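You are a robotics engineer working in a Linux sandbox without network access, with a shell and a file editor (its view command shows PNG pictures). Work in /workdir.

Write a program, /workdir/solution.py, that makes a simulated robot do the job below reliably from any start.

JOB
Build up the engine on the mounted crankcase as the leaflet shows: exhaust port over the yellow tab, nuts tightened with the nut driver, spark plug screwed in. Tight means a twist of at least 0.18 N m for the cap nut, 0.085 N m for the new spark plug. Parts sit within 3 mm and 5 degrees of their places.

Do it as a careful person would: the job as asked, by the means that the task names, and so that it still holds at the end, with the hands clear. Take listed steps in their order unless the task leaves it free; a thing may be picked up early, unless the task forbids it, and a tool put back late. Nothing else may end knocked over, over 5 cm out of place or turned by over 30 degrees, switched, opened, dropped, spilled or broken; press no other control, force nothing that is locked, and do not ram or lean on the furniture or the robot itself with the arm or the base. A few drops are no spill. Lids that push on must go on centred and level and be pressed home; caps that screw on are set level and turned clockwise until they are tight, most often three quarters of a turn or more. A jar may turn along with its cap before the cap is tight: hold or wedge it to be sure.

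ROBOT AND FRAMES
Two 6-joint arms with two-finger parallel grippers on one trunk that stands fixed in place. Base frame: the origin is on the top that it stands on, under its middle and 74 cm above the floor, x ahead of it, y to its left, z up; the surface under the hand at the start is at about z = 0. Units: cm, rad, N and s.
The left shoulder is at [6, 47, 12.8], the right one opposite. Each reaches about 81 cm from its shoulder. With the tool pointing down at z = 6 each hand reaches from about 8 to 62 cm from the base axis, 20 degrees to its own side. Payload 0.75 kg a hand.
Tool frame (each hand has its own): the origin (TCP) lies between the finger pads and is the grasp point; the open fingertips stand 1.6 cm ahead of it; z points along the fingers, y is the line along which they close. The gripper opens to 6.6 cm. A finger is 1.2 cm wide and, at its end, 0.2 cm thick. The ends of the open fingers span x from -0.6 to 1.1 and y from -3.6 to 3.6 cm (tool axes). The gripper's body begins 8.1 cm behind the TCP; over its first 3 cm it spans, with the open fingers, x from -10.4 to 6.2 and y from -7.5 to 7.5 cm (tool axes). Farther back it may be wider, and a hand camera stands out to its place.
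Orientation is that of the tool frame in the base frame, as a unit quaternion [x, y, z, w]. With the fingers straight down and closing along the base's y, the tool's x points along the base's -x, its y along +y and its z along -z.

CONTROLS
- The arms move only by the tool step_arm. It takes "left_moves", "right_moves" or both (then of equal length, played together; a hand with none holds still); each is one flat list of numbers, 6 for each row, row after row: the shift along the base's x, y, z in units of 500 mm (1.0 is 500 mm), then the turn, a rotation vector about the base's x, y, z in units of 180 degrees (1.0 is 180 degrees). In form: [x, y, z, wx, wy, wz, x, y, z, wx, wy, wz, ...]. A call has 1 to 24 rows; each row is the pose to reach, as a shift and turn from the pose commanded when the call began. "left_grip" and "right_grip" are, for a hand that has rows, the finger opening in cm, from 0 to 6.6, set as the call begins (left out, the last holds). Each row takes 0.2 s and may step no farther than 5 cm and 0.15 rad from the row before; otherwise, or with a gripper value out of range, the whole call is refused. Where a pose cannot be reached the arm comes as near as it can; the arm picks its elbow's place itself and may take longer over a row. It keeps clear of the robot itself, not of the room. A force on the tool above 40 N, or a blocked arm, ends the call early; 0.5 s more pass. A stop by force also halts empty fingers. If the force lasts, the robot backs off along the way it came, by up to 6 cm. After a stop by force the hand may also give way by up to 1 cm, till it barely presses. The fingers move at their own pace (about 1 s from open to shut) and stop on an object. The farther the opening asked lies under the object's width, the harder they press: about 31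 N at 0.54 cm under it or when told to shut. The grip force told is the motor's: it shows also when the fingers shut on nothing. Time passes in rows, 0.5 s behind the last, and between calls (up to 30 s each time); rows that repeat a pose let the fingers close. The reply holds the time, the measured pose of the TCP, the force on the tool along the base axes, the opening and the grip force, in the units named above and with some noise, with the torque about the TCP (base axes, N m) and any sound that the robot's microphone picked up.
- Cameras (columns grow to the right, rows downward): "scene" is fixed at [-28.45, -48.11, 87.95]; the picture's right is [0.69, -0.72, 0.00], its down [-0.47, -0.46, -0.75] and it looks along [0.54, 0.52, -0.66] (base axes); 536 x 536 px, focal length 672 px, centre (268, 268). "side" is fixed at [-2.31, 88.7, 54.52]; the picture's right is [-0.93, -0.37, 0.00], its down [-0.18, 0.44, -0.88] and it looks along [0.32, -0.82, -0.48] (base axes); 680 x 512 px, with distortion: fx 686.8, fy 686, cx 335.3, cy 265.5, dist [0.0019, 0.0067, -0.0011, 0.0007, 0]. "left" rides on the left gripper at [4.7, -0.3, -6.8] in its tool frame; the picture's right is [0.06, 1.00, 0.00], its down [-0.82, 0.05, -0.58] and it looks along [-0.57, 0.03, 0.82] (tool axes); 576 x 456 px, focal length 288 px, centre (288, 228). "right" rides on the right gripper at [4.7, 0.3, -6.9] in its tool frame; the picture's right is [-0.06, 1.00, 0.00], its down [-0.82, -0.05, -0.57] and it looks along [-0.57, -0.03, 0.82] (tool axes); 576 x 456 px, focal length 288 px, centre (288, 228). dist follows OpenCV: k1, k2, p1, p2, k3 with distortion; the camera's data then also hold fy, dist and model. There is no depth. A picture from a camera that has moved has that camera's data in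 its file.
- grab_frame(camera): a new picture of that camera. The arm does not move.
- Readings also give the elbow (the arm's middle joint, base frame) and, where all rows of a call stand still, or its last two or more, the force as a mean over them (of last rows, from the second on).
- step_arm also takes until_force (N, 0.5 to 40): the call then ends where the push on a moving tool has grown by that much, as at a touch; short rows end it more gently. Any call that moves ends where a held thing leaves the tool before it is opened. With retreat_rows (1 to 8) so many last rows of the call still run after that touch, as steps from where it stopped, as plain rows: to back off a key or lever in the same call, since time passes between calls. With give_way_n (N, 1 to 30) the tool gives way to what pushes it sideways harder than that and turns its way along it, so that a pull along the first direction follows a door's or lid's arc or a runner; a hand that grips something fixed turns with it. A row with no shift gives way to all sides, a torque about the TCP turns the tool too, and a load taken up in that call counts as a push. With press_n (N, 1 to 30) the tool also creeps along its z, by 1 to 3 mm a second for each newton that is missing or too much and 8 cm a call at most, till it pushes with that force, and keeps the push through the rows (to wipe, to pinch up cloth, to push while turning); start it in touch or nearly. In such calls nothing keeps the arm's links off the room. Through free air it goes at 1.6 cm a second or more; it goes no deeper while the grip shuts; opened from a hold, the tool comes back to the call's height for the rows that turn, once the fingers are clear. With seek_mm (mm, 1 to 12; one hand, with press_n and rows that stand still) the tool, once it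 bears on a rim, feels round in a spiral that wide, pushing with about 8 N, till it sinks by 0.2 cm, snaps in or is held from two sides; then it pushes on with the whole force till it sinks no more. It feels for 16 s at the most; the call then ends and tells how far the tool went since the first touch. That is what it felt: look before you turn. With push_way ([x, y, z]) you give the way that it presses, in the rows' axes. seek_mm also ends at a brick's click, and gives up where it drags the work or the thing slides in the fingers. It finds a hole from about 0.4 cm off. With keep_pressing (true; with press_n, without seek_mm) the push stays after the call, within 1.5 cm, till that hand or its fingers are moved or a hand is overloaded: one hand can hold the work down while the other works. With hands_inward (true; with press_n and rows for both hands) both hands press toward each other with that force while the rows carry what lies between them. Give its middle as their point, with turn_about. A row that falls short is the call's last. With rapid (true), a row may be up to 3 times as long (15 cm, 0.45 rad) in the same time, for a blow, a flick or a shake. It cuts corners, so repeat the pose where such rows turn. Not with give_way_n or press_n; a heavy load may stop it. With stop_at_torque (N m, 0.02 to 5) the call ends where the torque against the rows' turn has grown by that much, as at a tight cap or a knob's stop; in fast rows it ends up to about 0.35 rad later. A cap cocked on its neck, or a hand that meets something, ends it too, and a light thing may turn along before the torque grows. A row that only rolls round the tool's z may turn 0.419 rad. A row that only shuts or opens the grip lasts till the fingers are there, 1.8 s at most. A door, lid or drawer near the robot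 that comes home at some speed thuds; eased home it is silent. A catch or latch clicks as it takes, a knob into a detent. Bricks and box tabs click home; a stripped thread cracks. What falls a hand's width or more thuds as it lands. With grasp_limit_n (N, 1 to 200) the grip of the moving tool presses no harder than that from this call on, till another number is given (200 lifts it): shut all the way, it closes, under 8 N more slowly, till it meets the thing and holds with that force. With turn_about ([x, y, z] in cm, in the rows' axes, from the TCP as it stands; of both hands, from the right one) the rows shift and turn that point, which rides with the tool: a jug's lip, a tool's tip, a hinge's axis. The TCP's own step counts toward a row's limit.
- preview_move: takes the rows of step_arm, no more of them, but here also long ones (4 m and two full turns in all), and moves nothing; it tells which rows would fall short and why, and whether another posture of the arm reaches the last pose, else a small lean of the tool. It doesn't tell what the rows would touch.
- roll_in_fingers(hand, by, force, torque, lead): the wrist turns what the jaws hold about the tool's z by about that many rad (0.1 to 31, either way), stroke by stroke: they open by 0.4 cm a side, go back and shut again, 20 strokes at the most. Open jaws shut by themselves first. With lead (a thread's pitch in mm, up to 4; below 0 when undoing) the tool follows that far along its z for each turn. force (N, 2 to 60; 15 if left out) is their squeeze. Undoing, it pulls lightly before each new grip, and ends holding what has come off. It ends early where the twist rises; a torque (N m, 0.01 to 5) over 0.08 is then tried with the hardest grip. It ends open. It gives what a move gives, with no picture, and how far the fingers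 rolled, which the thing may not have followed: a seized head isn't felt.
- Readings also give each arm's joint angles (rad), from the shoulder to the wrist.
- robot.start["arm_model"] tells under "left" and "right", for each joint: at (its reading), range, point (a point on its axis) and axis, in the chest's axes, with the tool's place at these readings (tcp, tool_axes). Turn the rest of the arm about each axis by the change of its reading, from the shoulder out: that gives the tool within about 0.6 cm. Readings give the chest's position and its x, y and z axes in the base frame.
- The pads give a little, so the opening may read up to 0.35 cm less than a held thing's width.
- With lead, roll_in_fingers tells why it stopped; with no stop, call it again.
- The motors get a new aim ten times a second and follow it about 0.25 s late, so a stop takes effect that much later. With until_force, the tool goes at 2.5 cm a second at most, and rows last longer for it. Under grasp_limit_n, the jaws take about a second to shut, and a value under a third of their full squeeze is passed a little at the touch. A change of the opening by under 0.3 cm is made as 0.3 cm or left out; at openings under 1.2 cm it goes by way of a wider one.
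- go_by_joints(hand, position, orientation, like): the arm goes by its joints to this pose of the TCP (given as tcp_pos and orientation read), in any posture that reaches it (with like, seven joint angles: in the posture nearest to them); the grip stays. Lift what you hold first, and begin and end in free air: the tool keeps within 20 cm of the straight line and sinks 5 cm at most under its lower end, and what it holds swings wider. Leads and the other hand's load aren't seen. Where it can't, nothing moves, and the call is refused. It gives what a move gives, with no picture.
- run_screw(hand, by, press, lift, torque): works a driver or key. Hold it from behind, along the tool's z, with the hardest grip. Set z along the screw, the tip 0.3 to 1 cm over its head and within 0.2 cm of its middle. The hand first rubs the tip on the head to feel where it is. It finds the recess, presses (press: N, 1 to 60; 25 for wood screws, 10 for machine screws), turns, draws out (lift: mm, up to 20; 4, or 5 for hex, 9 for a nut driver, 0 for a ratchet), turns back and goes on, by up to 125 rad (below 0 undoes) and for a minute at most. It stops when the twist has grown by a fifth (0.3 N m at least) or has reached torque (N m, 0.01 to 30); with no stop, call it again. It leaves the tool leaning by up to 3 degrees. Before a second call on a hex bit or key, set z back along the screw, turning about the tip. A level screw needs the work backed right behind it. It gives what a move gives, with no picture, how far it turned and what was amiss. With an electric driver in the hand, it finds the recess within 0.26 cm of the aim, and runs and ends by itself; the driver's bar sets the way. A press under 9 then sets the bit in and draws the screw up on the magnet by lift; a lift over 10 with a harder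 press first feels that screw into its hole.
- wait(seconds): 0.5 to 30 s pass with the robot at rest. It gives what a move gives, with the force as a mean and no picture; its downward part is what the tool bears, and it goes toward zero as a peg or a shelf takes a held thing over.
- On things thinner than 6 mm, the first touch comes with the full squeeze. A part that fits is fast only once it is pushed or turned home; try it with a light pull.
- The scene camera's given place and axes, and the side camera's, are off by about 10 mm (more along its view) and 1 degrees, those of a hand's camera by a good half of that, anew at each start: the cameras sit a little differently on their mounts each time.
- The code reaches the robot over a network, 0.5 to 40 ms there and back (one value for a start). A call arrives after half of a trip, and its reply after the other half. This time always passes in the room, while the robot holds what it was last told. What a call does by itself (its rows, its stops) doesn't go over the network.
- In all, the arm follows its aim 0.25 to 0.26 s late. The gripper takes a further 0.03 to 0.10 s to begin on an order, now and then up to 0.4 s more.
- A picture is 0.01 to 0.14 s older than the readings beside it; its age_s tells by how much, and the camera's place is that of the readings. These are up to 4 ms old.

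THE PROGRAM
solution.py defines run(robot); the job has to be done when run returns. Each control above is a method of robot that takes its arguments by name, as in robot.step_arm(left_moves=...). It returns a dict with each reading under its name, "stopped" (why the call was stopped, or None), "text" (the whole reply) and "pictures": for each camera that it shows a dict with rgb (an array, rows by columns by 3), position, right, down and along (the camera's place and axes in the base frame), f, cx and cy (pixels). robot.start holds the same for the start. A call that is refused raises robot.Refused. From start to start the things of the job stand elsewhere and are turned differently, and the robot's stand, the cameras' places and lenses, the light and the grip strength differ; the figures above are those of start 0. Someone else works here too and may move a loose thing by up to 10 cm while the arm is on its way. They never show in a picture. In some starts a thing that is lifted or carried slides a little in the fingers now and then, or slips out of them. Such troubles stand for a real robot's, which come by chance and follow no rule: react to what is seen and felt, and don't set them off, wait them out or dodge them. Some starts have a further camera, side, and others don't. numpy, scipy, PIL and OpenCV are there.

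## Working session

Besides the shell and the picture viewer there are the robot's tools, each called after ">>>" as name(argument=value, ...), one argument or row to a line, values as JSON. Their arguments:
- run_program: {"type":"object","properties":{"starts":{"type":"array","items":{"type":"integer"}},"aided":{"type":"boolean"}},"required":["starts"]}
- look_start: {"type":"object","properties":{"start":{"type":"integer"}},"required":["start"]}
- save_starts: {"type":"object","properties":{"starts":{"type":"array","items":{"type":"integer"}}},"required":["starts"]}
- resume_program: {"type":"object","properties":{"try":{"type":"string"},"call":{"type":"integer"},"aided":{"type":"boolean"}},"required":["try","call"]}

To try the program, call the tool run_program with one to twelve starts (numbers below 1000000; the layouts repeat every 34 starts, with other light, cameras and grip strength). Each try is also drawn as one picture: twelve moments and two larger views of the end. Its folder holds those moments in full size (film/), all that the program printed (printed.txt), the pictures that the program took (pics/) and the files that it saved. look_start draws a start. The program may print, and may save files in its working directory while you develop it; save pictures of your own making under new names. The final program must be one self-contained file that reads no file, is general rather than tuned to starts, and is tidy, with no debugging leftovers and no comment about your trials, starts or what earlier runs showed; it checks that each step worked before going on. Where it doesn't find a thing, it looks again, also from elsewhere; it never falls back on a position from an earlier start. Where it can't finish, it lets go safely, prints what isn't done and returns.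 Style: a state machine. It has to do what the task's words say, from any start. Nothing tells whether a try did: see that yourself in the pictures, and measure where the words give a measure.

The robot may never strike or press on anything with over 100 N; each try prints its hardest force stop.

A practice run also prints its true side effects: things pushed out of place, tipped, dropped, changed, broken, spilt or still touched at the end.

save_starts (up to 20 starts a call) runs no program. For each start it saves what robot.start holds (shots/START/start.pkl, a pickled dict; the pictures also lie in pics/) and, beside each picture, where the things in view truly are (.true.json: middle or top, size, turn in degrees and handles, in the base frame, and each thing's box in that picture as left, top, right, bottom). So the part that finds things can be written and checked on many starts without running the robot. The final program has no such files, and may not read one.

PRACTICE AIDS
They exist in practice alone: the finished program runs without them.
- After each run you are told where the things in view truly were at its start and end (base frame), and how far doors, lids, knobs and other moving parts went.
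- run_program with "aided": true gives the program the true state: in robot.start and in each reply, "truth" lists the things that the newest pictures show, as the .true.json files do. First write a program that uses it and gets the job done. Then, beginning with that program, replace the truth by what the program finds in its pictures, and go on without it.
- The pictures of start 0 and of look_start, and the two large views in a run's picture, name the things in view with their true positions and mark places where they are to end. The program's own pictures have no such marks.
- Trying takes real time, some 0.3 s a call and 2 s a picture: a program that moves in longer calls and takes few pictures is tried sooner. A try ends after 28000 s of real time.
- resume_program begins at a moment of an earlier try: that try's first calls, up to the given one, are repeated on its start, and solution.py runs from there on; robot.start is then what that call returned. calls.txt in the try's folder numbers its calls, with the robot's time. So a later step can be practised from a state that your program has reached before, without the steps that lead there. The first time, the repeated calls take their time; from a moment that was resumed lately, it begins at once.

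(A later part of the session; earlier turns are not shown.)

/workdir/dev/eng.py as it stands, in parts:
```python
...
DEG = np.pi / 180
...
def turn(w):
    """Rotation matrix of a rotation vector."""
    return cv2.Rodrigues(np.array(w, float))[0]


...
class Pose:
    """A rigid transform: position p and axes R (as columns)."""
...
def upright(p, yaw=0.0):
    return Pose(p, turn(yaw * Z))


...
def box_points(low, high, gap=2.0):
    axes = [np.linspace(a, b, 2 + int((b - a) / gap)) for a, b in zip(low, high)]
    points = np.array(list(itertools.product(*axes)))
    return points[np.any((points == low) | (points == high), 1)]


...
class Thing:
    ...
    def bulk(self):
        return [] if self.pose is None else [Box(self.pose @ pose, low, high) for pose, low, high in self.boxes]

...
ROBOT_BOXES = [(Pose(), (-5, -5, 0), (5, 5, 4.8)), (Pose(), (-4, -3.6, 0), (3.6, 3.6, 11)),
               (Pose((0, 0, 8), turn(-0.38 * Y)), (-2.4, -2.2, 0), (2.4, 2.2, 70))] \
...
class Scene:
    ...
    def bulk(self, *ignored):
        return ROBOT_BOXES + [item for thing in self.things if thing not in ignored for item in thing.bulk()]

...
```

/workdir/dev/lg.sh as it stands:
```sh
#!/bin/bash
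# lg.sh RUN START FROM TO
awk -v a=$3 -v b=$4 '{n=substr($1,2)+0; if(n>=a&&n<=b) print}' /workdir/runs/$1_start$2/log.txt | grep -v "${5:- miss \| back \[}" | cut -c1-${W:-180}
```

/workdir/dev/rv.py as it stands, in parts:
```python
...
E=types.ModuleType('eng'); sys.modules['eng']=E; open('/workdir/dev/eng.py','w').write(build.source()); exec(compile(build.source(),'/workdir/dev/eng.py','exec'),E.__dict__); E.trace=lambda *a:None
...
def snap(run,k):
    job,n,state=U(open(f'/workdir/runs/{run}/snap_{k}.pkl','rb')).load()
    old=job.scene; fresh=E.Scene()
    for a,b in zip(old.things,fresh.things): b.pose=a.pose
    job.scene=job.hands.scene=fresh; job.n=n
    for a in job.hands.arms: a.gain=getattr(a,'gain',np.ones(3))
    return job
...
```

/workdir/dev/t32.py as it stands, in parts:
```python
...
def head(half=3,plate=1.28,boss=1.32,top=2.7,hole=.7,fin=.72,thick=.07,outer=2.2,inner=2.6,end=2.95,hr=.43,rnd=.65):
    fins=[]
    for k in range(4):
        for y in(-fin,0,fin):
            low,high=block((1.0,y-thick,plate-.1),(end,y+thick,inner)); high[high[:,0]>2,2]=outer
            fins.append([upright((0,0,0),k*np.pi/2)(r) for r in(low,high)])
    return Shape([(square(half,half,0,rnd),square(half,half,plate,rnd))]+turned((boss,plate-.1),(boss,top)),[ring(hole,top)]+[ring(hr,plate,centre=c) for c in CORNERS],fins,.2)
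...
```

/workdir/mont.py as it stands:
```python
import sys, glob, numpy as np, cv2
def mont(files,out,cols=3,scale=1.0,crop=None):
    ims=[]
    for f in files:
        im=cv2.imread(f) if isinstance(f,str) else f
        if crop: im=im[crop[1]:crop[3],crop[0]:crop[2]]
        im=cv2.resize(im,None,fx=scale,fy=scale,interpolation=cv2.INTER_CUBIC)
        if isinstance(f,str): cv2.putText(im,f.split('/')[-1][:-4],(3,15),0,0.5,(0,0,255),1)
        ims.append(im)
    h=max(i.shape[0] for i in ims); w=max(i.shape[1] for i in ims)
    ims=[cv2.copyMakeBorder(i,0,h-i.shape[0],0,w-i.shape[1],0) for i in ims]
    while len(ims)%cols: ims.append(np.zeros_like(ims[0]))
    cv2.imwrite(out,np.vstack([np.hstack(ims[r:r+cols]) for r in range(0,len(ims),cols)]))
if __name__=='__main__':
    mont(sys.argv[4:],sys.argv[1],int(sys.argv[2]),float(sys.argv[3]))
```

```bash
cd /workdir; for s in "5 700 730" "31 610 640" "8 600 630"; do set -- $s; echo "=== start $1"; W=170 bash dev/lg.sh 031 $1 $2 $3 | tail -25; ls runs/031_start$1/ | tr '\n' ' '; done
```

```text
=== start 5
[717 1402s] lead 0.391 [ 51.51 -21.01   0.  ]
[719 1406s]    truth [47.0, -11.0, 1.0] [0.0, 1.9] yaw -98.0 tilt 90 mine [ 48.39 -10.21   0.  ]
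[721 1408s]    truth [47.0, -11.0, 1.0] [0.0, 1.9] yaw -98.0 tilt 90 mine [ 48.39 -10.21   0.  ]
[721 1408s] located spark plug 1.147 0.8
[721 1408s] == decide screw in the spark plug
[721 1408s] off seat [ 27.91 -13.05 -16.39] [-17.26 -88.42   5.  ]
[721 1408s] == take screw in the spark plug
[721 1408s] == shove screw in the spark plug
[721 1408s] TROUBLE no hand can take or push the spark plug as it lies
[721 1408s] == recover screw in the spark plug
[721 1408s]    anchor [29.71 50.02 32.09]
[722 1416s]    anchor [ 47.87 -13.23   3.22]
[723 1417s] == find screw in the spark plug
[725 1418s]    truth [47.0, -11.0, 1.0] [0.0, 1.9] yaw -98.0 tilt 90 mine [ 47.33 -10.28   0.95]
[727 1420s]    truth [47.0, -11.0, 1.0] [0.0, 1.9] yaw -98.0 tilt 90 mine [ 47.33 -10.28   0.95]
[727 1420s] located spark plug 1.166 0.816
[727 1420s] == decide screw in the spark plug
[727 1420s] off seat [ 27.91 -13.08 -16.41] [-17.45 -88.36   4.79]
[727 1420s] == take screw in the spark plug
[727 1420s] == shove screw in the spark plug
[727 1420s] TROUBLE no hand can take or push the spark plug as it lies
[727 1420s] == recover screw in the spark plug
[727 1420s]    anchor [29.81 50.04 32.09]
[728 1428s]    anchor [ 46.89 -13.34   4.12]
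[729 1429s] == find screw in the spark plug
calls.txt eng_used.py film film.png log.txt moves.pkl pics printed.txt snap_0.pkl snap_10.pkl snap_11.pkl snap_12.pkl snap_13.pkl snap_5.pkl snap_6.pkl snap_7.pkl snap_8.pkl snap_9.pkl solution.py === start 31
[630 1126s] located peg board 1.258 0.974
[630 1126s] lead 0.483 [19.2  -0.99  0.  ]
[630 1126s] lead 0.482 [17.28 -0.51  0.  ]
[632 1130s]    truth [18.0, -1.1, 1.0] [0.0, 1.9] yaw -100.0 tilt 90 mine [19.2  -0.99  0.  ]
[634 1131s]    truth [18.0, -1.1, 1.0] [0.0, 1.9] yaw -100.0 tilt 90 mine [19.2  -0.99  0.  ]
[634 1131s] located spark plug 1.133 0.786
[634 1131s] == decide screw in the spark plug
[634 1131s] off seat [  3.77  -8.61 -16.39] [-19.87 -87.79   3.86]
[634 1131s] == take screw in the spark plug
[634 1131s] == shove screw in the spark plug
[634 1131s] TROUBLE no hand can take or push the spark plug as it lies
[634 1131s] == recover screw in the spark plug
[634 1131s]    anchor [29.64 50.01 32.17]
[635 1146s]    anchor [20.84 -3.57  3.34]
[636 1147s] == find screw in the spark plug
[638 1148s]    truth [18.0, -1.1, 1.0] [0.0, 1.9] yaw -100.0 tilt 90 mine [17.88 -0.97  1.03]
[640 1149s]    truth [18.0, -1.1, 1.0] [0.0, 1.9] yaw -100.0 tilt 90 mine [17.88 -0.97  1.03]
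[640 1149s] located spark plug 1.125 0.775
[640 1149s] == decide screw in the spark plug
[640 1149s] off seat [  3.75  -8.61 -16.4 ] [-20.01 -87.73   3.7 ]
[640 1149s] == take screw in the spark plug
[640 1149s] == shove screw in the spark plug
[640 1149s] TROUBLE no hand can take or push the spark plug as it lies
[640 1149s] == recover screw in the spark plug
[640 1149s]    anchor [29.75 49.99 32.23]
calls.txt eng_used.py film film.png log.txt moves.pkl pics printed.txt snap_0.pkl snap_10.pkl snap_11.pkl snap_12.pkl snap_13.pkl snap_5.pkl snap_6.pkl snap_7.pkl snap_8.pkl snap_9.pkl solution.py === start 8
[618 1111s]    truth [22.8, -35.8, 1.3] [-0.6, 3.3] yaw -40.0 tilt 90 mine [ 22.35 -35.84   1.31]
[621 1115s]    truth [22.8, -35.8, 1.3] [-0.6, 3.3] yaw -40.0 tilt 90 mine [ 22.35 -35.84   1.31]
[621 1115s] leaning 0.62 [ 22.32 -35.85   1.32] 90.019
[621 1115s] confirm nut driver 0.624 491.941 tint 1.0 [ 0. -0.  0.] [ 0.   -0.   -0.01]
[621 1115s] == decide tighten cap nut 1
[621 1115s] off seat [ 12.41 -35.33 -15.99] [ 66.72 -60.48   4.24]
[621 1115s] == take tighten cap nut 1
[621 1115s] == shove tighten cap nut 1
[621 1115s] TROUBLE no hand can take or push the nut driver as it lies
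[621 1115s] == recover tighten cap nut 1
[621 1115s]    anchor [29.95 50.05 32.23]
[622 1120s]    anchor [ 25.6  -40.14   9.91]
[623 1120s] == find tighten cap nut 1
[626 1125s]    truth [22.8, -35.8, 1.3] [-0.6, 3.3] yaw -40.0 tilt 90 mine [ 22.32 -35.85   1.32]
[629 1130s]    truth [22.8, -35.8, 1.3] [-0.6, 3.3] yaw -40.0 tilt 90 mine [ 22.32 -35.85   1.32]
[629 1130s] leaning 0.638 [ 22.34 -35.85   1.32] 90.09
[629 1130s] confirm nut driver 0.637 499.958 tint 1.0 [ 0. -0. -0.] [-0.  0. -0.]
[629 1130s] == decide tighten cap nut 1
[629 1130s] off seat [ 12.43 -35.34 -15.98] [ 66.78 -60.51   4.14]
[629 1130s] == take tighten cap nut 1
[629 1130s] == shove tighten cap nut 1
[629 1130s] TROUBLE no hand can take or push the nut driver as it lies
[629 1130s] == recover tighten cap nut 1
[629 1130s]    anchor [29.93 50.02 32.2 ]
[630 1134s]    anchor [ 25.44 -40.09   9.96]
calls.txt eng_used.py film film.png log.txt moves.pkl pics printed.txt snap_0.pkl snap_10.pkl snap_14.pkl snap_5.pkl snap_6.pkl snap_7.pkl snap_8.pkl snap_9.pkl solution.py 
```

```bash
cd /workdir; cat dev/harness.py dev/y1.py; cat src/b_arm.py
```

```text
"""development harness: call counting, tracing, snapshots"""
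import sys,os,pickle,time,importlib.util,traceback,json,gzip
import numpy as np
np.set_printoptions(suppress=True,linewidth=200,precision=2)
sys.path[:0]=['/workdir','/workdir/dev']
class Proxy:
    def __init__(s,robot,n=0): s._r=robot; s.start=robot.start; s.Refused=robot.Refused; s.n=n; s.truth={}; s.last_truth=[]; s.t=robot.start.get('time',0); s.f=open('log.txt','w'); s.note(robot.start); s.t0=time.time()
    def note(s,o):
        s.t=o.get('time',s.t)
        if o.get('truth'): s.last_truth=o['truth']
    def __getattr__(s,name):
        fn=getattr(s._r,name)
        def call(**a):
            s.n+=1; o=fn(**a); s.note(o)
            if name not in('step_arm','grab_frame','go_by_joints') or o.get('stopped') or 'press_n' in a:
                extra=[l for l in o['text'].split('\n') if not l.startswith(('left','right','chest','time'))]
                s.trace('  >',name,{k:v for k,v in a.items() if 'moves' not in k},'|',o.get('stopped'),'|',' '.join(extra)[:400])
            elif 'sound' in o['text']: s.trace('  > sound',[l for l in o['text'].split('\n') if 'sound' in l])
            return o
        return call
    def trace(s,*a):
        print('[%d %.0fs]'%(s.n,s.t),*[round(float(x),3) if isinstance(x,(float,np.floating)) else x for x in a],file=s.f,flush=True)
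def load_module():
    import build,types
    m=types.ModuleType('eng'); sys.modules['eng']=m; src=build.source(); open('eng_used.py','w').write(src); exec(compile(src,os.path.abspath('eng_used.py'),'exec'),m.__dict__); return m
def snapshot(job,rob,name):
    for a in job.arms: a.robot=None
    try: pickle.dump((job,rob.n),open(f'snap_{name}.pkl','wb'))
    finally:
        for a in job.arms: a.robot=rob
    rob.trace('SNAP',name,'call',rob.n,'real %.0f'%(time.time()-rob.t0))
def restore(robot,path):
    job,n=pickle.load(open(path,'rb')); rob=Proxy(robot,n)
    for a in job.arms: a.robot=rob
    return job,rob
def start_number(): return int(os.getcwd().split('start')[-1].split('_')[0].split('/')[0])
def true_things(n):
    import glob
    T={}
    for f in glob.glob(f'/workdir/shots/{n%34}/pics/*.true.json'):
        for t in json.load(open(f))['things']: T[t['name'],tuple(t['centre'])]=t
    return list(T.values())

def record_moves(E):
    """log each play for the friction model"""
    play=E.Arm.play; f=open('moves.pkl','wb')
    def p(s,aims,grip=None,**o):
        q0=s.q.copy(); a0=s.ideal_joints(s.aim); r=play(s,aims,grip,**o)
        pickle.dump(dict(side=s.side,n=s.robot.n,q0=q0,a0=a0,aims=np.array([s.ideal_joints(a) for a in aims]),q=s.q.copy(),stop=r,opt=o,grip=grip,width=s.width,force=s.force,moment=s.reply[s.side+'_moment']),f); f.flush(); return r
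    E.Arm.play=p
"""the whole job under the harness"""
from harness import *
import glob
KEY={'base gasket':'base gasket','barrel':'barrel','head gasket':'head gasket','head':'cylinder head','spark plug':'plug','nut driver':'teal'}
def hook(E,job,rob):
    look=E.Arm.look
    def l(s):
        v=look(s)
        if job.steps and job.hands.engine_error:
            th=job.step.thing; key=KEY.get(th.name,'cap nut'); h=job.hands.hold; p=h.where if h else th.pose
            T=[t for t in getattr(rob,'last_truth',[]) if key in t['name']]
            if p is not None and T:
                t=min(T,key=lambda t:E.norm(np.array(t['centre'])-p(th.centre)))
                rob.trace('   truth',t['centre'],t['foot_top_z'],'yaw',t['yaw'],'tilt',t.get('tilt'),'mine',p(th.centre))
            else: rob.trace('   look')
        return v
    E.Arm.look=l
    adv=E.Job.advance; find=E.Job.find
    def advance(s):
        nxt=adv(s); snap(s,rob,'%d'%(14-len(s.steps)),nxt.__name__); return nxt
    E.Job.advance=advance
    sv=E.Job.survey
    def survey(s):
        nxt=sv(s); pickle.dump(strip(s,rob),open('views.pkl','wb')) if False else None; s.hands.views=[]; snap(s,rob,'0','find'); return nxt
    E.Job.survey=survey
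def snap(job,rob,name,state):
    for a in job.hands.arms: a.robot=None
    r,job.refused=job.refused,None
    try: pickle.dump((job,rob.n,state),open(f'snap_{name}.pkl','wb'))
    finally:
        job.refused=r
        for a in job.hands.arms: a.robot=rob
    rob.trace('SNAP',name,'call',rob.n,'real %.0f'%(time.time()-rob.t0))
def start(robot,resume=None):
    E=load_module()
    if resume:
        job,n,state=pickle.load(open(resume,'rb')); rob=Proxy(robot,n); job.refused=robot.Refused
        for a in job.hands.arms: a.robot=rob
        fresh=E.Scene()
        for a,b in zip(job.scene.things,fresh.things):
            pose=a.pose; a.__dict__.update(b.__dict__); a.pose=pose
        job.steps=E.leaflet_steps(job.scene)[-len(job.steps):]
    else:
        rob=Proxy(robot); job=E.Job(rob); state='survey'
    E.trace=rob.trace; record_moves(E); hook(E,job,rob)
    return E,job,rob,state
def limits(E,job,rob,minutes,tries=4):
    tr=E.trace
    def trace(*a):
        tr(*a)
        if a[0]=='==' and time.time()-rob.t0>60*minutes: raise TimeUp()
    E.trace=trace
class TimeUp(Exception): pass
def run(robot):
    E,job,rob,state=start(robot); limits(E,job,rob,110,7)
    try: job.run(getattr(job,state))
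    except TimeUp: rob.trace('TIME UP')
    except Exception: rob.trace(traceback.format_exc()); raise


# ----------------------------------------------------------------------------- arms

UPPER_ARM, ELBOW_BEND, FOREARM, HAND = np.hypot(30, 6), np.arctan2(6, 30), 30.0, 19.97
# Plans keep within these limits; a move that has been begun may pass them by the leeway.
JOINT_LOW = vec(-1.3, -1.75, 0.42, -2.95, 0.25, -2.92)
JOINT_HIGH = vec(2.2, 1.17, 3.0, 2.95, 2.13, 2.92)
LEEWAY = vec(0.04, 0.04, 0.12, 0.04, 0.04, 0.04)
# How far each joint trails its aim as it turns down or up: a constant, and a part for each link that gravity pulls on.
FRICTION_LAG = DEG * np.array([
    [(-0.2, 0, 0, 0), (-0.85, -1.6, -0.75, -0.35), (0.3, 0, -1.25, -0.34), (-0.15, 0, 0, 0), (-0.15, 0, 0, -0.13), (-0.17, 0, 0, 0)],
    [(0.14, 0, 0, 0), (0.35, -0.64, -0.2, -0.05), (0.45, 0, -0.45, -0.11), (0.2, 0, 0, 0), (0.19, 0, 0, -0.24), (0.2, 0, 0, 0)]])
OPEN = 6.6


class Trouble(Exception):
    """A step did not work out."""


class Arm:
    """One arm: its calibrated kinematics and its moves.

    q are joint angles as they are read. The calibration holds the joints' offsets (0:6), the shift and turn of
    the hand camera on its mount (6:12), and the shift and tilt of the arm's base (12:17). gain is that camera's
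    white balance.
    """

    def __init__(self, robot, side):
        self.robot, self.side = robot, side
        self.sign = -1 if side == "left" else 1
        self.shoulder = vec(6, -47 * self.sign, 12.8)
        self.calibration = np.zeros(17)
        self.bias, self.gain = np.zeros(3), np.ones(3)
        self.friction = FRICTION_LAG.copy()
        self.take_readings(robot.start)
        self.aim = self.read
        self.mount = self.read.inv() @ camera_pose(robot.start["pictures"][side])

    # kinematics

    def links(self, q):
        """Elbow, wrist and tool pose of the ideal arm."""
        waist, slope = turn(self.sign * q[0] * Z), q[1] + q[2]
        elbow = self.shoulder + UPPER_ARM * waist @ vec(np.sin(q[1] + ELBOW_BEND), 0, np.cos(q[1] + ELBOW_BEND))
        fore = waist @ turn(slope * Y)
        wrist = elbow + FOREARM * fore[:, 2]
        R = fore @ turn(self.sign * q[3] * Z) @ turn(q[4] * Y) @ turn(self.sign * q[5] * Z)
        return elbow, wrist, Pose(wrist + HAND * R[:, 2], R)

    def ideal_pose(self, q):
        return self.links(q)[2]

    def ideal_joints(self, pose):
        wrist = pose.p - HAND * pose.R[:, 2] - self.shoulder
        waist = np.arctan2(wrist[1], wrist[0])
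        cosine = np.clip((wrist @ wrist - UPPER_ARM ** 2 - FOREARM ** 2) / (2 * UPPER_ARM * FOREARM), -1, 1)
        bend = np.arccos(cosine)
        slope = np.arctan2(norm(wrist[:2]), wrist[2]) - np.arctan2(FOREARM * np.sin(bend), UPPER_ARM + FOREARM * cosine)
        M = (turn(waist * Z) @ turn((slope + bend) * Y)).T @ pose.R
        return vec(self.sign * waist, slope - ELBOW_BEND, bend + ELBOW_BEND, self.sign * np.arctan2(M[1, 2], M[0, 2]),
                   np.arccos(np.clip(M[2, 2], -1, 1)), self.sign * np.arctan2(M[2, 1], -M[2, 0]))

    def base_error(self, calibration):
        R = turn(np.r_[calibration[15:17], 0])
        return Pose(self.shoulder + calibration[12:15] - R @ self.shoulder, R)

    def tool_at(self, q, calibration=None):
        c = self.calibration if calibration is None else calibration
        return self.base_error(c) @ self.ideal_pose(q + c[:6])

    def camera_on_tool(self, calibration=None):
        c = self.calibration if calibration is None else calibration
        return self.mount.moved(c[6:9], c[9:12])

    def camera_at(self, q, calibration=None):
        return self.tool_at(q, calibration) @ self.camera_on_tool(calibration)

    def joints_for(self, tool):
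        return self.ideal_joints(self.base_error(self.calibration).inv() @ tool) - self.calibration[:6]

    def to_spare(self, tool):
        """How far each joint is from its limits at a pose."""
        q = self.joints_for(tool)
        return np.minimum(q - JOINT_LOW, JOINT_HIGH - q)

    def reaches(self, tool, margin=0.0):
        return bool(np.all(self.to_spare(tool) > margin))

    def lag_band(self, q):
        """The lags between which friction holds each joint still."""
        hand = turn((q[1] + q[2]) * Y) @ turn(q[3] * Z) @ turn(q[4] * Y)
        return self.friction @ vec(1, np.sin(q[1] + ELBOW_BEND), np.sin(q[1] + q[2]), hand[0, 2])

    @property
    def tool(self):
        return self.tool_at(self.q)

    # readings

    def take_readings(self, reply):
        """The joint readings give the better orientation, the pose reading the better position."""
        angles = np.array(reply[self.side + "_joint angles"], float)[[0, 1, 3, 4, 5, 6]]
        self.read = Pose(reply[self.side + "_tcp_pos"] + self.bias, self.ideal_pose(angles).R)
        self.q = self.ideal_joints(self.read)
        self.width = reply[self.side + "_width"]
        self.torque = reply[self.side + "_moment"][2]
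        self.force = np.array(reply[self.side + "_wrist_force"], float)
        self.reply = reply

    def learn_bias(self, views):
        """Parts the camera's given place on the tool from a constant offset in the pose readings."""
        rates = np.concatenate([np.c_[view.read.R, np.eye(3)] for view in views])
        found = np.linalg.lstsq(rates, np.concatenate([view.given.p - view.read.p for view in views]), rcond=None)[0]
        self.mount = Pose(found[:3], Rotation.from_matrix([view.read.R.T @ view.given.R for view in views]).mean().as_matrix())
        self.aim, self.bias = self.aim.moved(found[3:] - self.bias), found[3:]
        self.take_readings(self.reply)

    def call(self, control, **arguments):
        """Calls a control that leaves the arm's aim where the arm ends."""
        self.take_readings(getattr(self.robot, control)(**arguments))
        return self.reply

    def look(self):
        return View(self, self.robot.grab_frame(camera=self.side)["pictures"][self.side])

    # moves

    def play(self, aims, grip=None, **options):
        """Plays ideal tool poses as rows. Returns why the arm was stopped, or None."""
        for first in range(0, len(aims), 20):
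            chunk = aims[first:first + 20]
            rows = np.array([self.aim.to(aim) for aim in chunk]) / vec(50, 50, 50, np.pi, np.pi, np.pi)
            arguments = {self.side + "_moves": rows.ravel().tolist(), **options}
            if grip is not None and first == 0:
                arguments[self.side + "_grip"] = float(np.clip(grip, 0, OPEN))
            stopped = self.call("step_arm", **arguments)["stopped"]
            self.aim = self.read if stopped else chunk[-1]
            if stopped:
                return stopped
        return None

    def follow(self, path, grip=None, insist=False, wait=0, rest=0, **options):
        """Runs through joint angles, each joint aimed ahead by the lag that its friction causes."""
        lag = self.ideal_joints(self.aim) - self.q
        beyond = (lag - np.clip(lag, *self.lag_band(self.q))) * insist
        aims, last = [self.aim], self.q
        for q in path:
            low, high = self.lag_band(q) + (np.minimum(beyond, 0), np.maximum(beyond, 0))
            lag, last = np.clip(lag + 10 * (q - last), low, high), q
            aims += steps_between(aims[-1], self.ideal_pose(q + lag), 4.9, 0.44 if options.get("rapid") else 0.147)
        stretched = bool(last[2] < 0.65)
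        return self.play(aims[:1] * wait + aims[1:] + aims[-1:] * max(rest, stretched), grip, **options)

    def swing(self, tool, grip=None, pace=1.0):
        """Goes to a pose by the joints, through free air."""
        start, goal = self.q, self.joints_for(tool)
        fine = np.linspace(start, goal, 61)
        poses = [self.ideal_pose(q) for q in fine]
        effort = np.r_[0, np.cumsum([max(norm(d[:3]) / 4.2, norm(d[3:]) / 0.135) + 1e-6
                                     for d in (a.to(b) for a, b in zip(poses, poses[1:]))])] / pace
        count = int(np.ceil(effort[-1]))
        marks = np.r_[np.linspace(0, 1, count + 1)[1:-1], 1 - 0.35 / count, 1] * effort[-1]
        path = [start + (goal - start) * s for s in np.interp(marks, effort, np.linspace(0, 1, 61))]
        if self.follow(path, grip, rest=1):
            raise Trouble("the %s arm was stopped on its way" % self.side)
        lag = self.ideal_joints(self.aim) - self.q
        for j in np.flatnonzero(abs(goal - start) > 3 * DEG):
            way = int(goal[j] > start[j])
            self.friction[way, j, 0] += 0.12 * np.clip(lag[j] - self.lag_band(self.q)[way, j], -0.6 * DEG, 0.6 * DEG)
        self.regain()

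    def glide(self, tool, step=1.5, via=(), **options):
        """Goes to a pose in straight lines. Returns why the arm was stopped, or None."""
        corners = [self.tool, *via, tool]
        return self.follow([self.joints_for(pose) for start, end in zip(corners, corners[1:])
                            for pose in steps_between(start, end, step, 0.12)], **options)

    def lift(self, tool, step, via=()):
        """Glides up to a pose in free air."""
        if self.glide(tool, step, via):
            raise Trouble("the %s hand was stopped on its way up" % self.side)
        self.regain()

    def feel_toward(self, tool, step=0.3, **options):
        """Glides toward a pose that may lie beyond a touch."""
        if self.glide(tool, step, rest=1, **options):
            self.anchor()

    def settle(self, tool, point, within=0.1, tries=4):
        """Nudges the joints, the light ones by preference, till a point of the tool is over its place."""
        tip, scale = Pose(point), vec(within, within, 0.2, 1.2 * DEG, 1.2 * DEG, 0.6 * DEG)
        for attempt in range(tries + 1):
            miss = (self.tool @ tip).to(tool @ tip)
            trace("   miss", miss[:3], miss[3:] / DEG)
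            if (norm(miss[:2]) < within * (1 + 0.15 * attempt) and abs(miss[5]) < 1.0 * DEG) or attempt == tries:
                return
            J, wanted = jacobian(lambda q: self.tool_at(q) @ tip, self.q) / scale[:, None], miss * (1, 1, 0, 1, 1, 1) / scale
            for free in ([0, 3, 4, 5], [0, 2, 3, 4, 5], [0, 1, 2, 3, 4, 5]):
                change = np.zeros(6)
                change[free] = np.linalg.lstsq(J[:, free], wanted, rcond=None)[0]
                if norm(J @ change - wanted) < 1.1:
                    break
            self.follow([self.q + np.where(abs(change) > 0.04 * DEG, change, 0)], insist=True, rest=1)

    def lower(self, tool, point, within, via=()):
        """Glides down to a pose, insists if a point of the tool stays too high, and centres that point."""
        for insist in (False, True, True):
            if self.tool(point)[2] - tool(point)[2] > 0.1 and self.glide(tool, 0.55, () if insist else via, insist=insist):
                raise Trouble("the %s hand met something on its way down" % self.side)
        self.regain()
        self.settle(tool, point, within)

    def twist(self, tool, centre, angle, step=0.14, sink=0.0, **options):
        """Turns the hand from a pose, clockwise about the upright through a point; it eases in and out."""
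        count = max(1, int(np.ceil(abs(angle) / step)))
        shares = np.linspace(0, 1, count + 1)[1:]
        if count > 1 and step > 0.15:
            shares = np.r_[0.35 / count, (shares[:-1] + shares[1:]) / 2 - 0.15 / count, 1 - 0.25 / count, 1]
        path = [self.joints_for(about(centre, -share * angle, -share * sink) @ tool) for share in shares]
        return self.follow(path, **options, **({"rapid": True} if step > 0.15 else {}))

    def press(self, force, **options):
        """Creeps down till it pushes with the force."""
        self.play([self.aim] * 2, press_n=force, push_way=[0, 0, -1], **options)
        self.anchor()

    def anchor(self):
        """Makes the arm's aim known again after a stop, or a control that moved it by itself."""
        aim = self.ideal_pose(self.q + self.lag_band(self.q).mean(0))
        trace("   anchor", self.tool.p)
        self.call("go_by_joints", hand=self.side, position=(aim.p - self.bias).tolist(),
                  orientation=Rotation.from_matrix(aim.R).as_quat().tolist(), like=list(self.reply[self.side + "_joint angles"]))
        self.aim = aim

    def regain(self):
        """Anchors the aim if the arm stands farther from it than friction explains."""
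        lag = self.ideal_joints(self.aim) - self.q
        if abs(lag - np.clip(lag, *self.lag_band(self.q))).max() > 1.1 * DEG:
            trace("   regain", (lag - np.clip(lag, *self.lag_band(self.q))) / DEG)
            self.anchor()

    def set_grip(self, width, force=None):
        options = {} if force is None else {"grasp_limit_n": force}
        self.play([self.aim] * (1 if force is None else 5), width, **options)


def steps_between(start, goal, shift, angle):
    """Poses on the straight way to the goal, no farther apart than given."""
    way = start.to(goal)
    count = max(1, int(np.ceil(max(norm(way[:3]) / shift, norm(way[3:]) / angle))))
    return [start.moved(way[:3] * k / count, way[3:] * k / count) for k in range(1, count + 1)]
```

```bash
cd /workdir/dev; cat > b1.py <<'EOF'
from rv import *
E.trace=lambda *a:None
def plot(sc,th,c,half=18,size=500):
    im=np.full((size,size,3),255,np.uint8); s=size/2/half
    def px(p): return np.c_[size/2-(p[:,1]-c[1])*s,size/2-(p[:,0]-c[0])*s].astype(np.int32)
    for t in sc.things:
        for pose,lo,hi in t.bulk():
            pts=pose(box_points(lo,hi,99)); 
            cv2.polylines(im,[cv2.convexHull(px(pts))],True,(0,0,255) if t is th else (0,0,0),1)
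    for pose,lo,hi in ROBOT_BOXES:
        cv2.polylines(im,[cv2.convexHull(px(pose(box_points(lo,hi,99))))],True,(255,0,0),1)
    return im
def case(run,k,name,centre,yaw,z):
    job=snap(run,k); sc=job.scene; th=getattr(sc,name)
    r=th.rests[0]; r=Pose(-r(th.centre)*(1,1,0))@r
    return job,sc,th,r
if __name__=='__main__':
  ims=[]
  for run,k,name,c,rv_ in (('031_start5',13,'plug',(47.33,-10.28),(-17.45,-88.36,4.79)),('031_start31',13,'plug',(17.88,-.97),(-20,-87.7,3.7)),('031_start8',6,'driver',(22.32,-35.85),(66.78,-60.51,4.14))):
    job,sc,th,r=case(run,k,name,c,0,0)
    seat=(sc.head.pose if name=='plug' else sc.nuts[0].pose)
    axis=turn(np.array(rv_)*DEG)@Z
    p=upright(np.r_[c,0],np.arctan2(axis[1],axis[0])+np.pi/2)@r
    print(run,axis,p.R[:,2]); th.pose=p
    ims.append(plot(sc,th,c))
  cv2.imwrite('/workdir/view/a.png',np.hstack(ims))
EOF
python3 b1.py
```

```text
031_start5 [-0.99  0.14 -0.  ] [-0.99  0.14  0.  ]
031_start31 [-0.98  0.18  0.  ] [-0.98  0.18  0.  ]
031_start8 [-0.64 -0.77 -0.  ] [-0.64 -0.77  0.  ]
```

View /workdir/view/a.png

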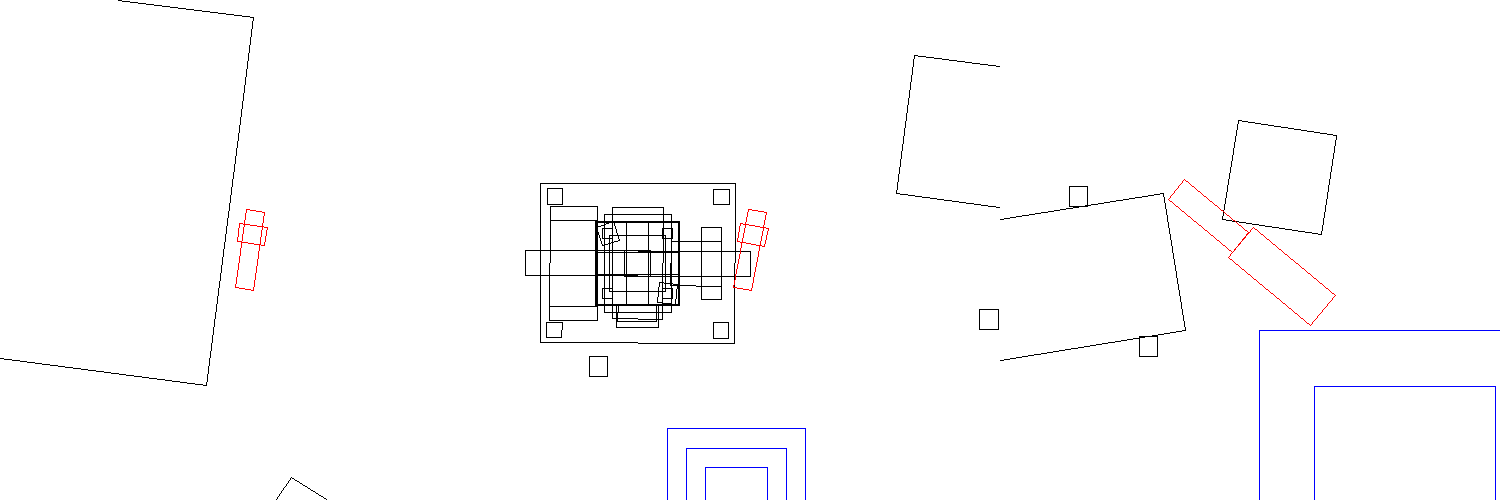

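```bash
cd /workdir; cat src/a_geometry.py; cat dev/ed.py; sed -n 1,200p src/e_outline.py
```

```text
"""Builds up the blower engine: gaskets, barrel, head, cap nuts and spark plug.

Lengths are in cm and angles in rad. The arms' readings are off by some degrees, so the program first
calibrates both arms from hand-camera pictures; all planning is then done in that calibrated frame.
"""
import collections
import itertools

import cv2
import numpy as np
from scipy import ndimage
from scipy.sparse import csgraph
from scipy.spatial.transform import Rotation

# ----------------------------------------------------------------------------- geometry

X, Y, Z = np.eye(3)
DEG = np.pi / 180


def vec(*values):
    return np.array(values, float)


def norm(v):
    return np.linalg.norm(v, axis=-1)


def unit(v):
    return v / (norm(v)[..., None] + 1e-12)


def turn(w):
    """Rotation matrix of a rotation vector."""
    return cv2.Rodrigues(np.array(w, float))[0]


def turn_of(R):
    """Rotation vector of a rotation matrix."""
    return Rotation.from_matrix(R).as_rotvec()


def wrap(angle, period=2 * np.pi):
    return (angle + period / 2) % period - period / 2


def skew(v):
    return np.cross(np.eye(3), v[..., None, :])


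class Pose:
    """A rigid transform: position p and axes R (as columns)."""

    def __init__(self, p=(0, 0, 0), R=np.eye(3)):
        self.p, self.R = np.array(p, float), np.array(R, float)

    def __matmul__(self, other):
        return Pose(self(other.p), self.R @ other.R)

    def __call__(self, points):
        return np.asarray(points, float) @ self.R.T + self.p

    def local(self, points):
        return (np.asarray(points, float) - self.p) @ self.R

    def inv(self):
        return Pose(-self.p @ self.R, self.R.T)

    def moved(self, shift, rotation=(0, 0, 0)):
        """Shifted and turned about its own origin, along the parent's axes."""
        return Pose(self.p + shift, turn(rotation) @ self.R)

    def raised(self, height):
        return self.moved(height * Z)

    def to(self, other):
        """The shift and turn that lead to the other pose."""
        return np.r_[other.p - self.p, turn_of(other.R @ self.R.T)]

    @property
    def yaw(self):
        return np.arctan2(self.R[1, 0], self.R[0, 0])

    @property
    def tilt(self):
        return np.arccos(np.clip(self.R[2, 2], -1, 1))


def upright(p, yaw=0.0):
    return Pose(p, turn(yaw * Z))


def about(centre, angle, rise=0.0):
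    """A turn about the upright through a point."""
    return upright(centre + rise * Z, angle) @ Pose(-centre)


def axes_along(direction):
    """Axes whose z lies along a direction and whose y is level."""
    return turn(np.arctan2(direction[1], direction[0]) * Z) @ turn(np.arctan2(norm(direction[:2]), direction[2]) * Y)


def pointing_down(yaw, pitch=0.0, lean=0.0):
    """Tool axes with the fingers down; the camera is on the side opposite to yaw."""
    return turn(yaw * Z) @ turn(pitch * Y) @ turn(lean * X) @ np.diag([-1.0, 1.0, -1.0])


def box_points(low, high, gap=2.0):
    axes = [np.linspace(a, b, 2 + int((b - a) / gap)) for a, b in zip(low, high)]
    points = np.array(list(itertools.product(*axes)))
    return points[np.any((points == low) | (points == high), 1)]


def jacobian(function, x, step=1e-3):
    """How the pose function(x) shifts and turns with each element of x."""
    here = function(x)
    return np.array([here.to(function(x + step * e)) for e in np.eye(len(x))]).T / step
def sub(path,a,b):
    path='/workdir/src/'+path
    s=open(path).read(); assert s.count(a)==1,(path,s.count(a),a); open(path,'w').write(s.replace(a,b))


# ----------------------------------------------------------------------------- shapes and their outlines


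class Fit(collections.namedtuple("Fit", "pose share count")):
    """A pose, the share of the visible outline that pictures bear out there, and the number of such points."""

    @property
    def merit(self):
        return self.share * self.count

    @property
    def trust(self):
        return self.merit / (self.count + 30)


def ring(radius, z, corners=24, centre=(0, 0)):
    """A regular polygon whose sides touch a circle; one side faces +y."""
    angles = np.pi / 2 + (np.arange(corners) + 0.5) * 2 * np.pi / corners
    return np.c_[centre + radius / np.cos(np.pi / corners) * np.c_[np.cos(angles), np.sin(angles)], np.full(corners, z)]


def square(half_x, half_y, z, rounding=0.0):
    if not rounding:
        return ring(1, z, 4) * (half_x, half_y, 1)
    points = ring(rounding, z)
    return points + np.sign(points) * (half_x - rounding, half_y - rounding, 0)


def block(low, high):
    """A box as a solid."""
    middle, half = np.add(low, high) / 2, np.subtract(high, low) / 2
    return [middle + square(half[0], half[1], z) for z in (-half[2], half[2])]


def turned(*profile, corners=24, centre=(0, 0)):
    """The solids between successive (radius, height) pairs."""
    rings = [ring(radius, z, corners, centre) for radius, z in profile]
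    return list(zip(rings, rings[1:]))


class Shape:
    """Convex solids, each between a lower and an upper ring of corners, and flat rings drawn on them as marks.

    Mute solids hide what lies behind them, but their own edges are not looked for. toppled is another shape, that
    takes over when the thing is on its side.
    """

    def __init__(self, solids=(), marks=(), mute=(), gap=0.15, toppled=None):
        edges, self.planes, self.toppled = [], [], toppled
        for k, (low, high) in enumerate([*solids, *mute]):
            ahead = np.roll(low, -1, 0), np.roll(high, -1, 0)
            sides = unit(np.cross(ahead[0] - low, high - low))
            caps = [sign * unit(np.cross(rim, after).sum(0)) for sign, rim, after in zip((-1, 1), (low, high), ahead)]
            normals = np.r_[sides, caps]
            self.planes.append((normals, (normals * np.r_[low, low[:1], high[:1]]).sum(1)))
            if k < len(solids):
                edges += zip(low, high, np.roll(sides, 1, 0), sides)
                for rim, after, cap in zip((low, high), ahead, caps):
                    edges += zip(rim, after, sides, itertools.repeat(cap))
        for mark in marks:
            edges += zip(mark, np.roll(mark, -1, 0), itertools.repeat(Z), itertools.repeat(-Z))
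        samples, run = [], 0.0
        for start, end, one, other in edges:
            length = norm(end - start)
            samples += [(start + (end - start) * along / length, unit(end - start), one, other)
                        for along in np.arange((gap / 2 - run) % gap, length, gap)]
            run += length
        self.samples = np.array(samples).reshape(-1, 4, 3)

    def hides(self, points, eye):
        hidden = np.zeros(len(points), bool)
        for normals, offsets in self.planes:
            depth, rate = offsets - 0.02 - points @ normals.T, (eye - points) @ normals.T + 1e-9
            cut = depth / rate
            hidden |= np.where(rate < 0, cut, 0).max(1) < np.where(rate > 0, cut, 1).min(1)
        return hidden

    def outline(self, pose, viewpoint):
        """The points and tangents (in the shape's own frame) of the edges that show at a pose."""
        eye = pose.local(viewpoint)
        if self.toppled and pose.tilt > 1:
            points, tangents = self.toppled.outline(pose, viewpoint)
            across = abs((unit(eye - points) * tangents).sum(1)) < 0.85
            return points[across], tangents[across]
        points, tangents, one, other = self.samples.transpose(1, 0, 2)
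        facing = [((eye - points) * normals).sum(1) > 0 for normals in (one, other)]
        shown = np.flatnonzero(np.where((one * other).sum(1) < 0.9, facing[0] | facing[1], facing[0] != facing[1]))
        shown = shown[~self.hides(points[shown], eye)]
        return points[shown], tangents[shown]


def match_outline(view, shape, pose, reach):
    """The outline's visible points with their normals in the picture, and the edges found along these."""
    points, tangents = shape.outline(pose, view.camera.p)
    points = pose(points)
    pixels, normals = image_normals(view.camera, points, tangents @ pose.R.T)
    shown = view.shows(pixels) & view.shows(pixels + min(reach, 3) * normals) & view.shows(pixels - min(reach, 3) * normals)
    if not shown.any():
        return points[:0], normals[:0], np.zeros(0), np.zeros(0)
    return (points[shown], normals[shown], *find_edges(view.rgb, pixels[shown], normals[shown], reach))


def fit_outline(views, shape, pose, spread, reaches=(6, 4, 2.5, 2), axes=np.eye(3)):
    """Moves a thing's pose till its outline lies on the edges in the views.

    spread is how far the pose may be off: shifts along and turns about the given axes.
    """
    frame = np.kron(np.eye(2), axes)
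    first, stiffness = pose, frame / np.maximum(spread, 1e-4) ** 2 @ frame.T
    for reach in reaches:
        rates, offsets, strong = [], [], []
        for view in views:
            points, normals, found, contrast = match_outline(view, shape, pose, reach)
            moves = np.einsum("ni,nij->nj", normals, pixel_gradient(view.camera, points))
            rates.append(np.c_[moves, np.cross(points - pose.p, moves)])
            offsets.append(found)
            strong.append(np.clip((contrast - 4) / 12, 0, 1))
        rates, offsets, strong = map(np.concatenate, (rates, offsets, strong))
        if len(offsets) < 12:
            return Fit(first, 0.0, 0.0)
        change, drift = np.zeros(6), first.to(pose)
        for scale in (reach, reach / 2, reach / 3, reach / 4):
            weight = strong / (1 + ((offsets - rates @ change) / scale) ** 2) ** 2 / max(scale, 1) ** 2
            change = np.linalg.solve(rates.T * weight @ rates + stiffness, rates.T * weight @ offsets - stiffness @ drift)
        pose = pose.moved(change[:3], change[3:])
    borne = strong * (abs(offsets - rates @ change) < 1.2)
    return Fit(pose, float(borne.mean()), float(borne.sum()))
```

```bash
cd /workdir; grep -n "def hand_at" -A8 src/*.py; grep -n "def pivot" -A6 src/*.py; grep -n "^TIP" src/*.py; cat src/c_view.py | sed -n 1,130p
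```

```text
src/c_view.py:12:def hand_at(point, yaw, pitch=0.0, lean=0.0):
src/c_view.py-13-    """The tool pose that has the middle of the fingertips at a point."""
src/c_view.py-14-    R = pointing_down(yaw, pitch, lean)
src/c_view.py-15-    return Pose(point - R @ TIP, R)
src/c_view.py-16-
src/c_view.py-17-
src/c_view.py-18-def pivot(angle):
src/c_view.py-19-    """A turn about the line between the fingertips, in the tool's frame."""
src/c_view.py-20-    return Pose(TIP, turn(angle * Y)) @ Pose(-TIP)
src/c_view.py:18:def pivot(angle):
src/c_view.py-19-    """A turn about the line between the fingertips, in the tool's frame."""
src/c_view.py-20-    return Pose(TIP, turn(angle * Y)) @ Pose(-TIP)
src/c_view.py-21-
src/c_view.py-22-
src/c_view.py-23-def camera_pose(picture):
src/c_view.py-24-    u, _, vt = np.linalg.svd(np.array([picture["right"], picture["down"], picture["along"]], float).T)
src/c_view.py:8:TIP_Z = 1.6
src/c_view.py:9:TIP = vec(0.35, 0, TIP_Z)


# ----------------------------------------------------------------------------- pictures

FOCAL, CENTRE, COLUMNS, ROWS = 288.0, vec(287.5, 227.5), 576, 456
LENS = np.array([[FOCAL, 0, CENTRE[0]], [0, FOCAL, CENTRE[1]], [0, 0, 1]])
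PIXELS = np.stack(np.meshgrid(np.arange(COLUMNS), np.arange(ROWS)), -1).astype(np.float32)
TIP_Z = 1.6
TIP = vec(0.35, 0, TIP_Z)


def hand_at(point, yaw, pitch=0.0, lean=0.0):
    """The tool pose that has the middle of the fingertips at a point."""
    R = pointing_down(yaw, pitch, lean)
    return Pose(point - R @ TIP, R)


def pivot(angle):
    """A turn about the line between the fingertips, in the tool's frame."""
    return Pose(TIP, turn(angle * Y)) @ Pose(-TIP)


def camera_pose(picture):
    u, _, vt = np.linalg.svd(np.array([picture["right"], picture["down"], picture["along"]], float).T)
    return Pose(picture["position"], u @ vt)


def project(camera, points):
    local = camera.local(points)
    return FOCAL * local[..., :2] / np.maximum(local[..., 2:], 0.5) + CENTRE


def amplified(rgb, gain):
    return np.ascontiguousarray(np.minimum(rgb * gain + 0.5, 255), np.uint8)


def sample(image, pixels):
    """The image's values at pixel places (rows by columns by 2)."""
    pixels = np.asarray(pixels, np.float32)
    return cv2.remap(image, pixels[..., 0], pixels[..., 1], cv2.INTER_LINEAR, borderMode=cv2.BORDER_REPLICATE)


def finger_edges(width, side):
    """Start and end of a finger's three outer edges as its camera sees them (tool frame)."""
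    inner, outer = side * width / 2, side * (width / 2 + 0.11)
    top, low = vec(0.854, inner, TIP_Z), vec(-0.161, inner, TIP_Z)
    back = vec(0.854, outer, TIP_Z)
    along_back, along_low = vec(0.191, side * 0.467, -1), vec(-0.36, side * 0.1, -1)
    return [(back + 0.15 * along_back, back + 3.0 * along_back),
            (low + 0.2 * (top - low), top + 0.15 * (low - top)),
            (low + 4.5 * along_low, low + 0.2 * along_low)]


class View:
    """A picture of a hand camera, with the arm's posture when it was taken."""

    def __init__(self, arm, picture):
        self.arm, self.width = arm, arm.width
        self.rgb = amplified(picture["rgb"], arm.gain)
        self.read, self.given = arm.read.moved(-arm.bias), camera_pose(picture)
        self.place()

    def place(self, margin=5):
        """Takes the camera's pose and the fingers' outline from the arm's calibration."""
        self.q = self.arm.ideal_joints(self.given @ self.arm.mount.inv())
        self.tool, self.camera = self.arm.tool_at(self.q), self.arm.camera_at(self.q)
        hidden = np.zeros((ROWS, COLUMNS), np.uint8)
        for side in (-1, 1):
            (back, far_back), _, (far_low, low) = (project(self.arm.camera_on_tool(), np.array(edge))
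                                                   for edge in finger_edges(self.width, side))
            knuckle = far_back + 0.15 * (far_back - back)
            outline = [back - 0.06 * (far_back - back), knuckle, knuckle + (side * 200, -12), knuckle + (side * 900, 200),
                       low + 4 * (far_low - low), low - 0.05 * (far_low - low)]
            cv2.fillPoly(hidden, [np.round(outline).astype(np.int32)], 1)
        self.free = 1 - cv2.dilate(hidden, np.ones((2 * margin + 1,) * 2, np.uint8))
        self.free[[0, 1, -2, -1]] = self.free[:, [0, 1, -2, -1]] = 0

    def project(self, points):
        return project(self.camera, points)

    def shows(self, pixels):
        column, row = np.moveaxis(np.clip(np.round(pixels), 0, (COLUMNS - 1, ROWS - 1)).astype(int), -1, 0)
        return self.free[row, column] > 0

    def rays(self, pixels):
        return unit(np.concatenate([(pixels - CENTRE) / FOCAL, np.ones_like(pixels[..., :1])], -1) @ self.camera.R.T)

    def weight(self):
        """How well each pixel shows the table: steeply from above is best."""
        steep = np.maximum(-self.rays(PIXELS[4::8, 4::8])[..., 2] - 0.45, 0).astype(np.float32) / 0.55
        return cv2.resize(steep, (COLUMNS, ROWS)) * self.free

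    def colours(self, points):
        """The logarithms of the colours at points."""
        return np.log(sample(self.rgb, self.project(points)[None])[0] + 12.0)

    def paint(self, image, points, value):
        """Fills what the hull of some points covers."""
        points = points[self.camera.local(points)[:, 2] > 1]
        if len(points) > 2:
            cv2.fillConvexPoly(image, cv2.convexHull(self.project(points).round().astype(np.int32)), value)


def find_edges(image, pixels, normals, reach, polarity=0):
    """How far along each normal the best edge lies, and its contrast. Polarity 1 asks for dark to light."""
    steps = np.arange(-reach - 1.5, reach + 1.6, 0.5)
    along = normals[:, ::-1] * (1, -1)
    profile = sum(sample(image, (pixels + k * along)[:, None] + steps[:, None] * normals[:, None]).astype(np.float32)
                  for k in (-1, 0, 1)) / 3
    rise = profile[:, 4:] - profile[:, :-4]
    contrast = np.maximum(polarity * rise.mean(-1), 0) if polarity else np.sqrt((rise ** 2).mean(-1))
    left, middle, right = contrast[:, :-2], contrast[:, 1:-1], contrast[:, 2:]
    steps = steps[3:-3]
    score = np.where((middle >= left) & (middle > right), np.sqrt(middle) * np.exp(-0.5 * (steps / reach) ** 2), 0)
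    pick = np.arange(len(pixels)), score.argmax(1)
    bend = np.minimum(left[pick] - 2 * middle[pick] + right[pick], -1e-3)
    return steps[pick[1]] + np.clip(0.25 * (left[pick] - right[pick]) / bend, -0.3, 0.3), middle[pick] * (score[pick] > 0)


def image_normals(camera, points, tangents):
    pixels = project(camera, points)
    along = unit(project(camera, points + 0.05 * tangents) - pixels)
    return pixels, along[:, ::-1] * (1, -1)


def pixel_gradient(camera, points):
    """How the pixel of each point moves with the point (n by 2 by 3)."""
    local = camera.local(points)
    depth = np.maximum(local[:, 2], 0.5)[:, None]
    return FOCAL / depth[..., None] * (camera.R.T[:2] - (local[:, :2] / depth)[..., None] * camera.R[:, 2])
```

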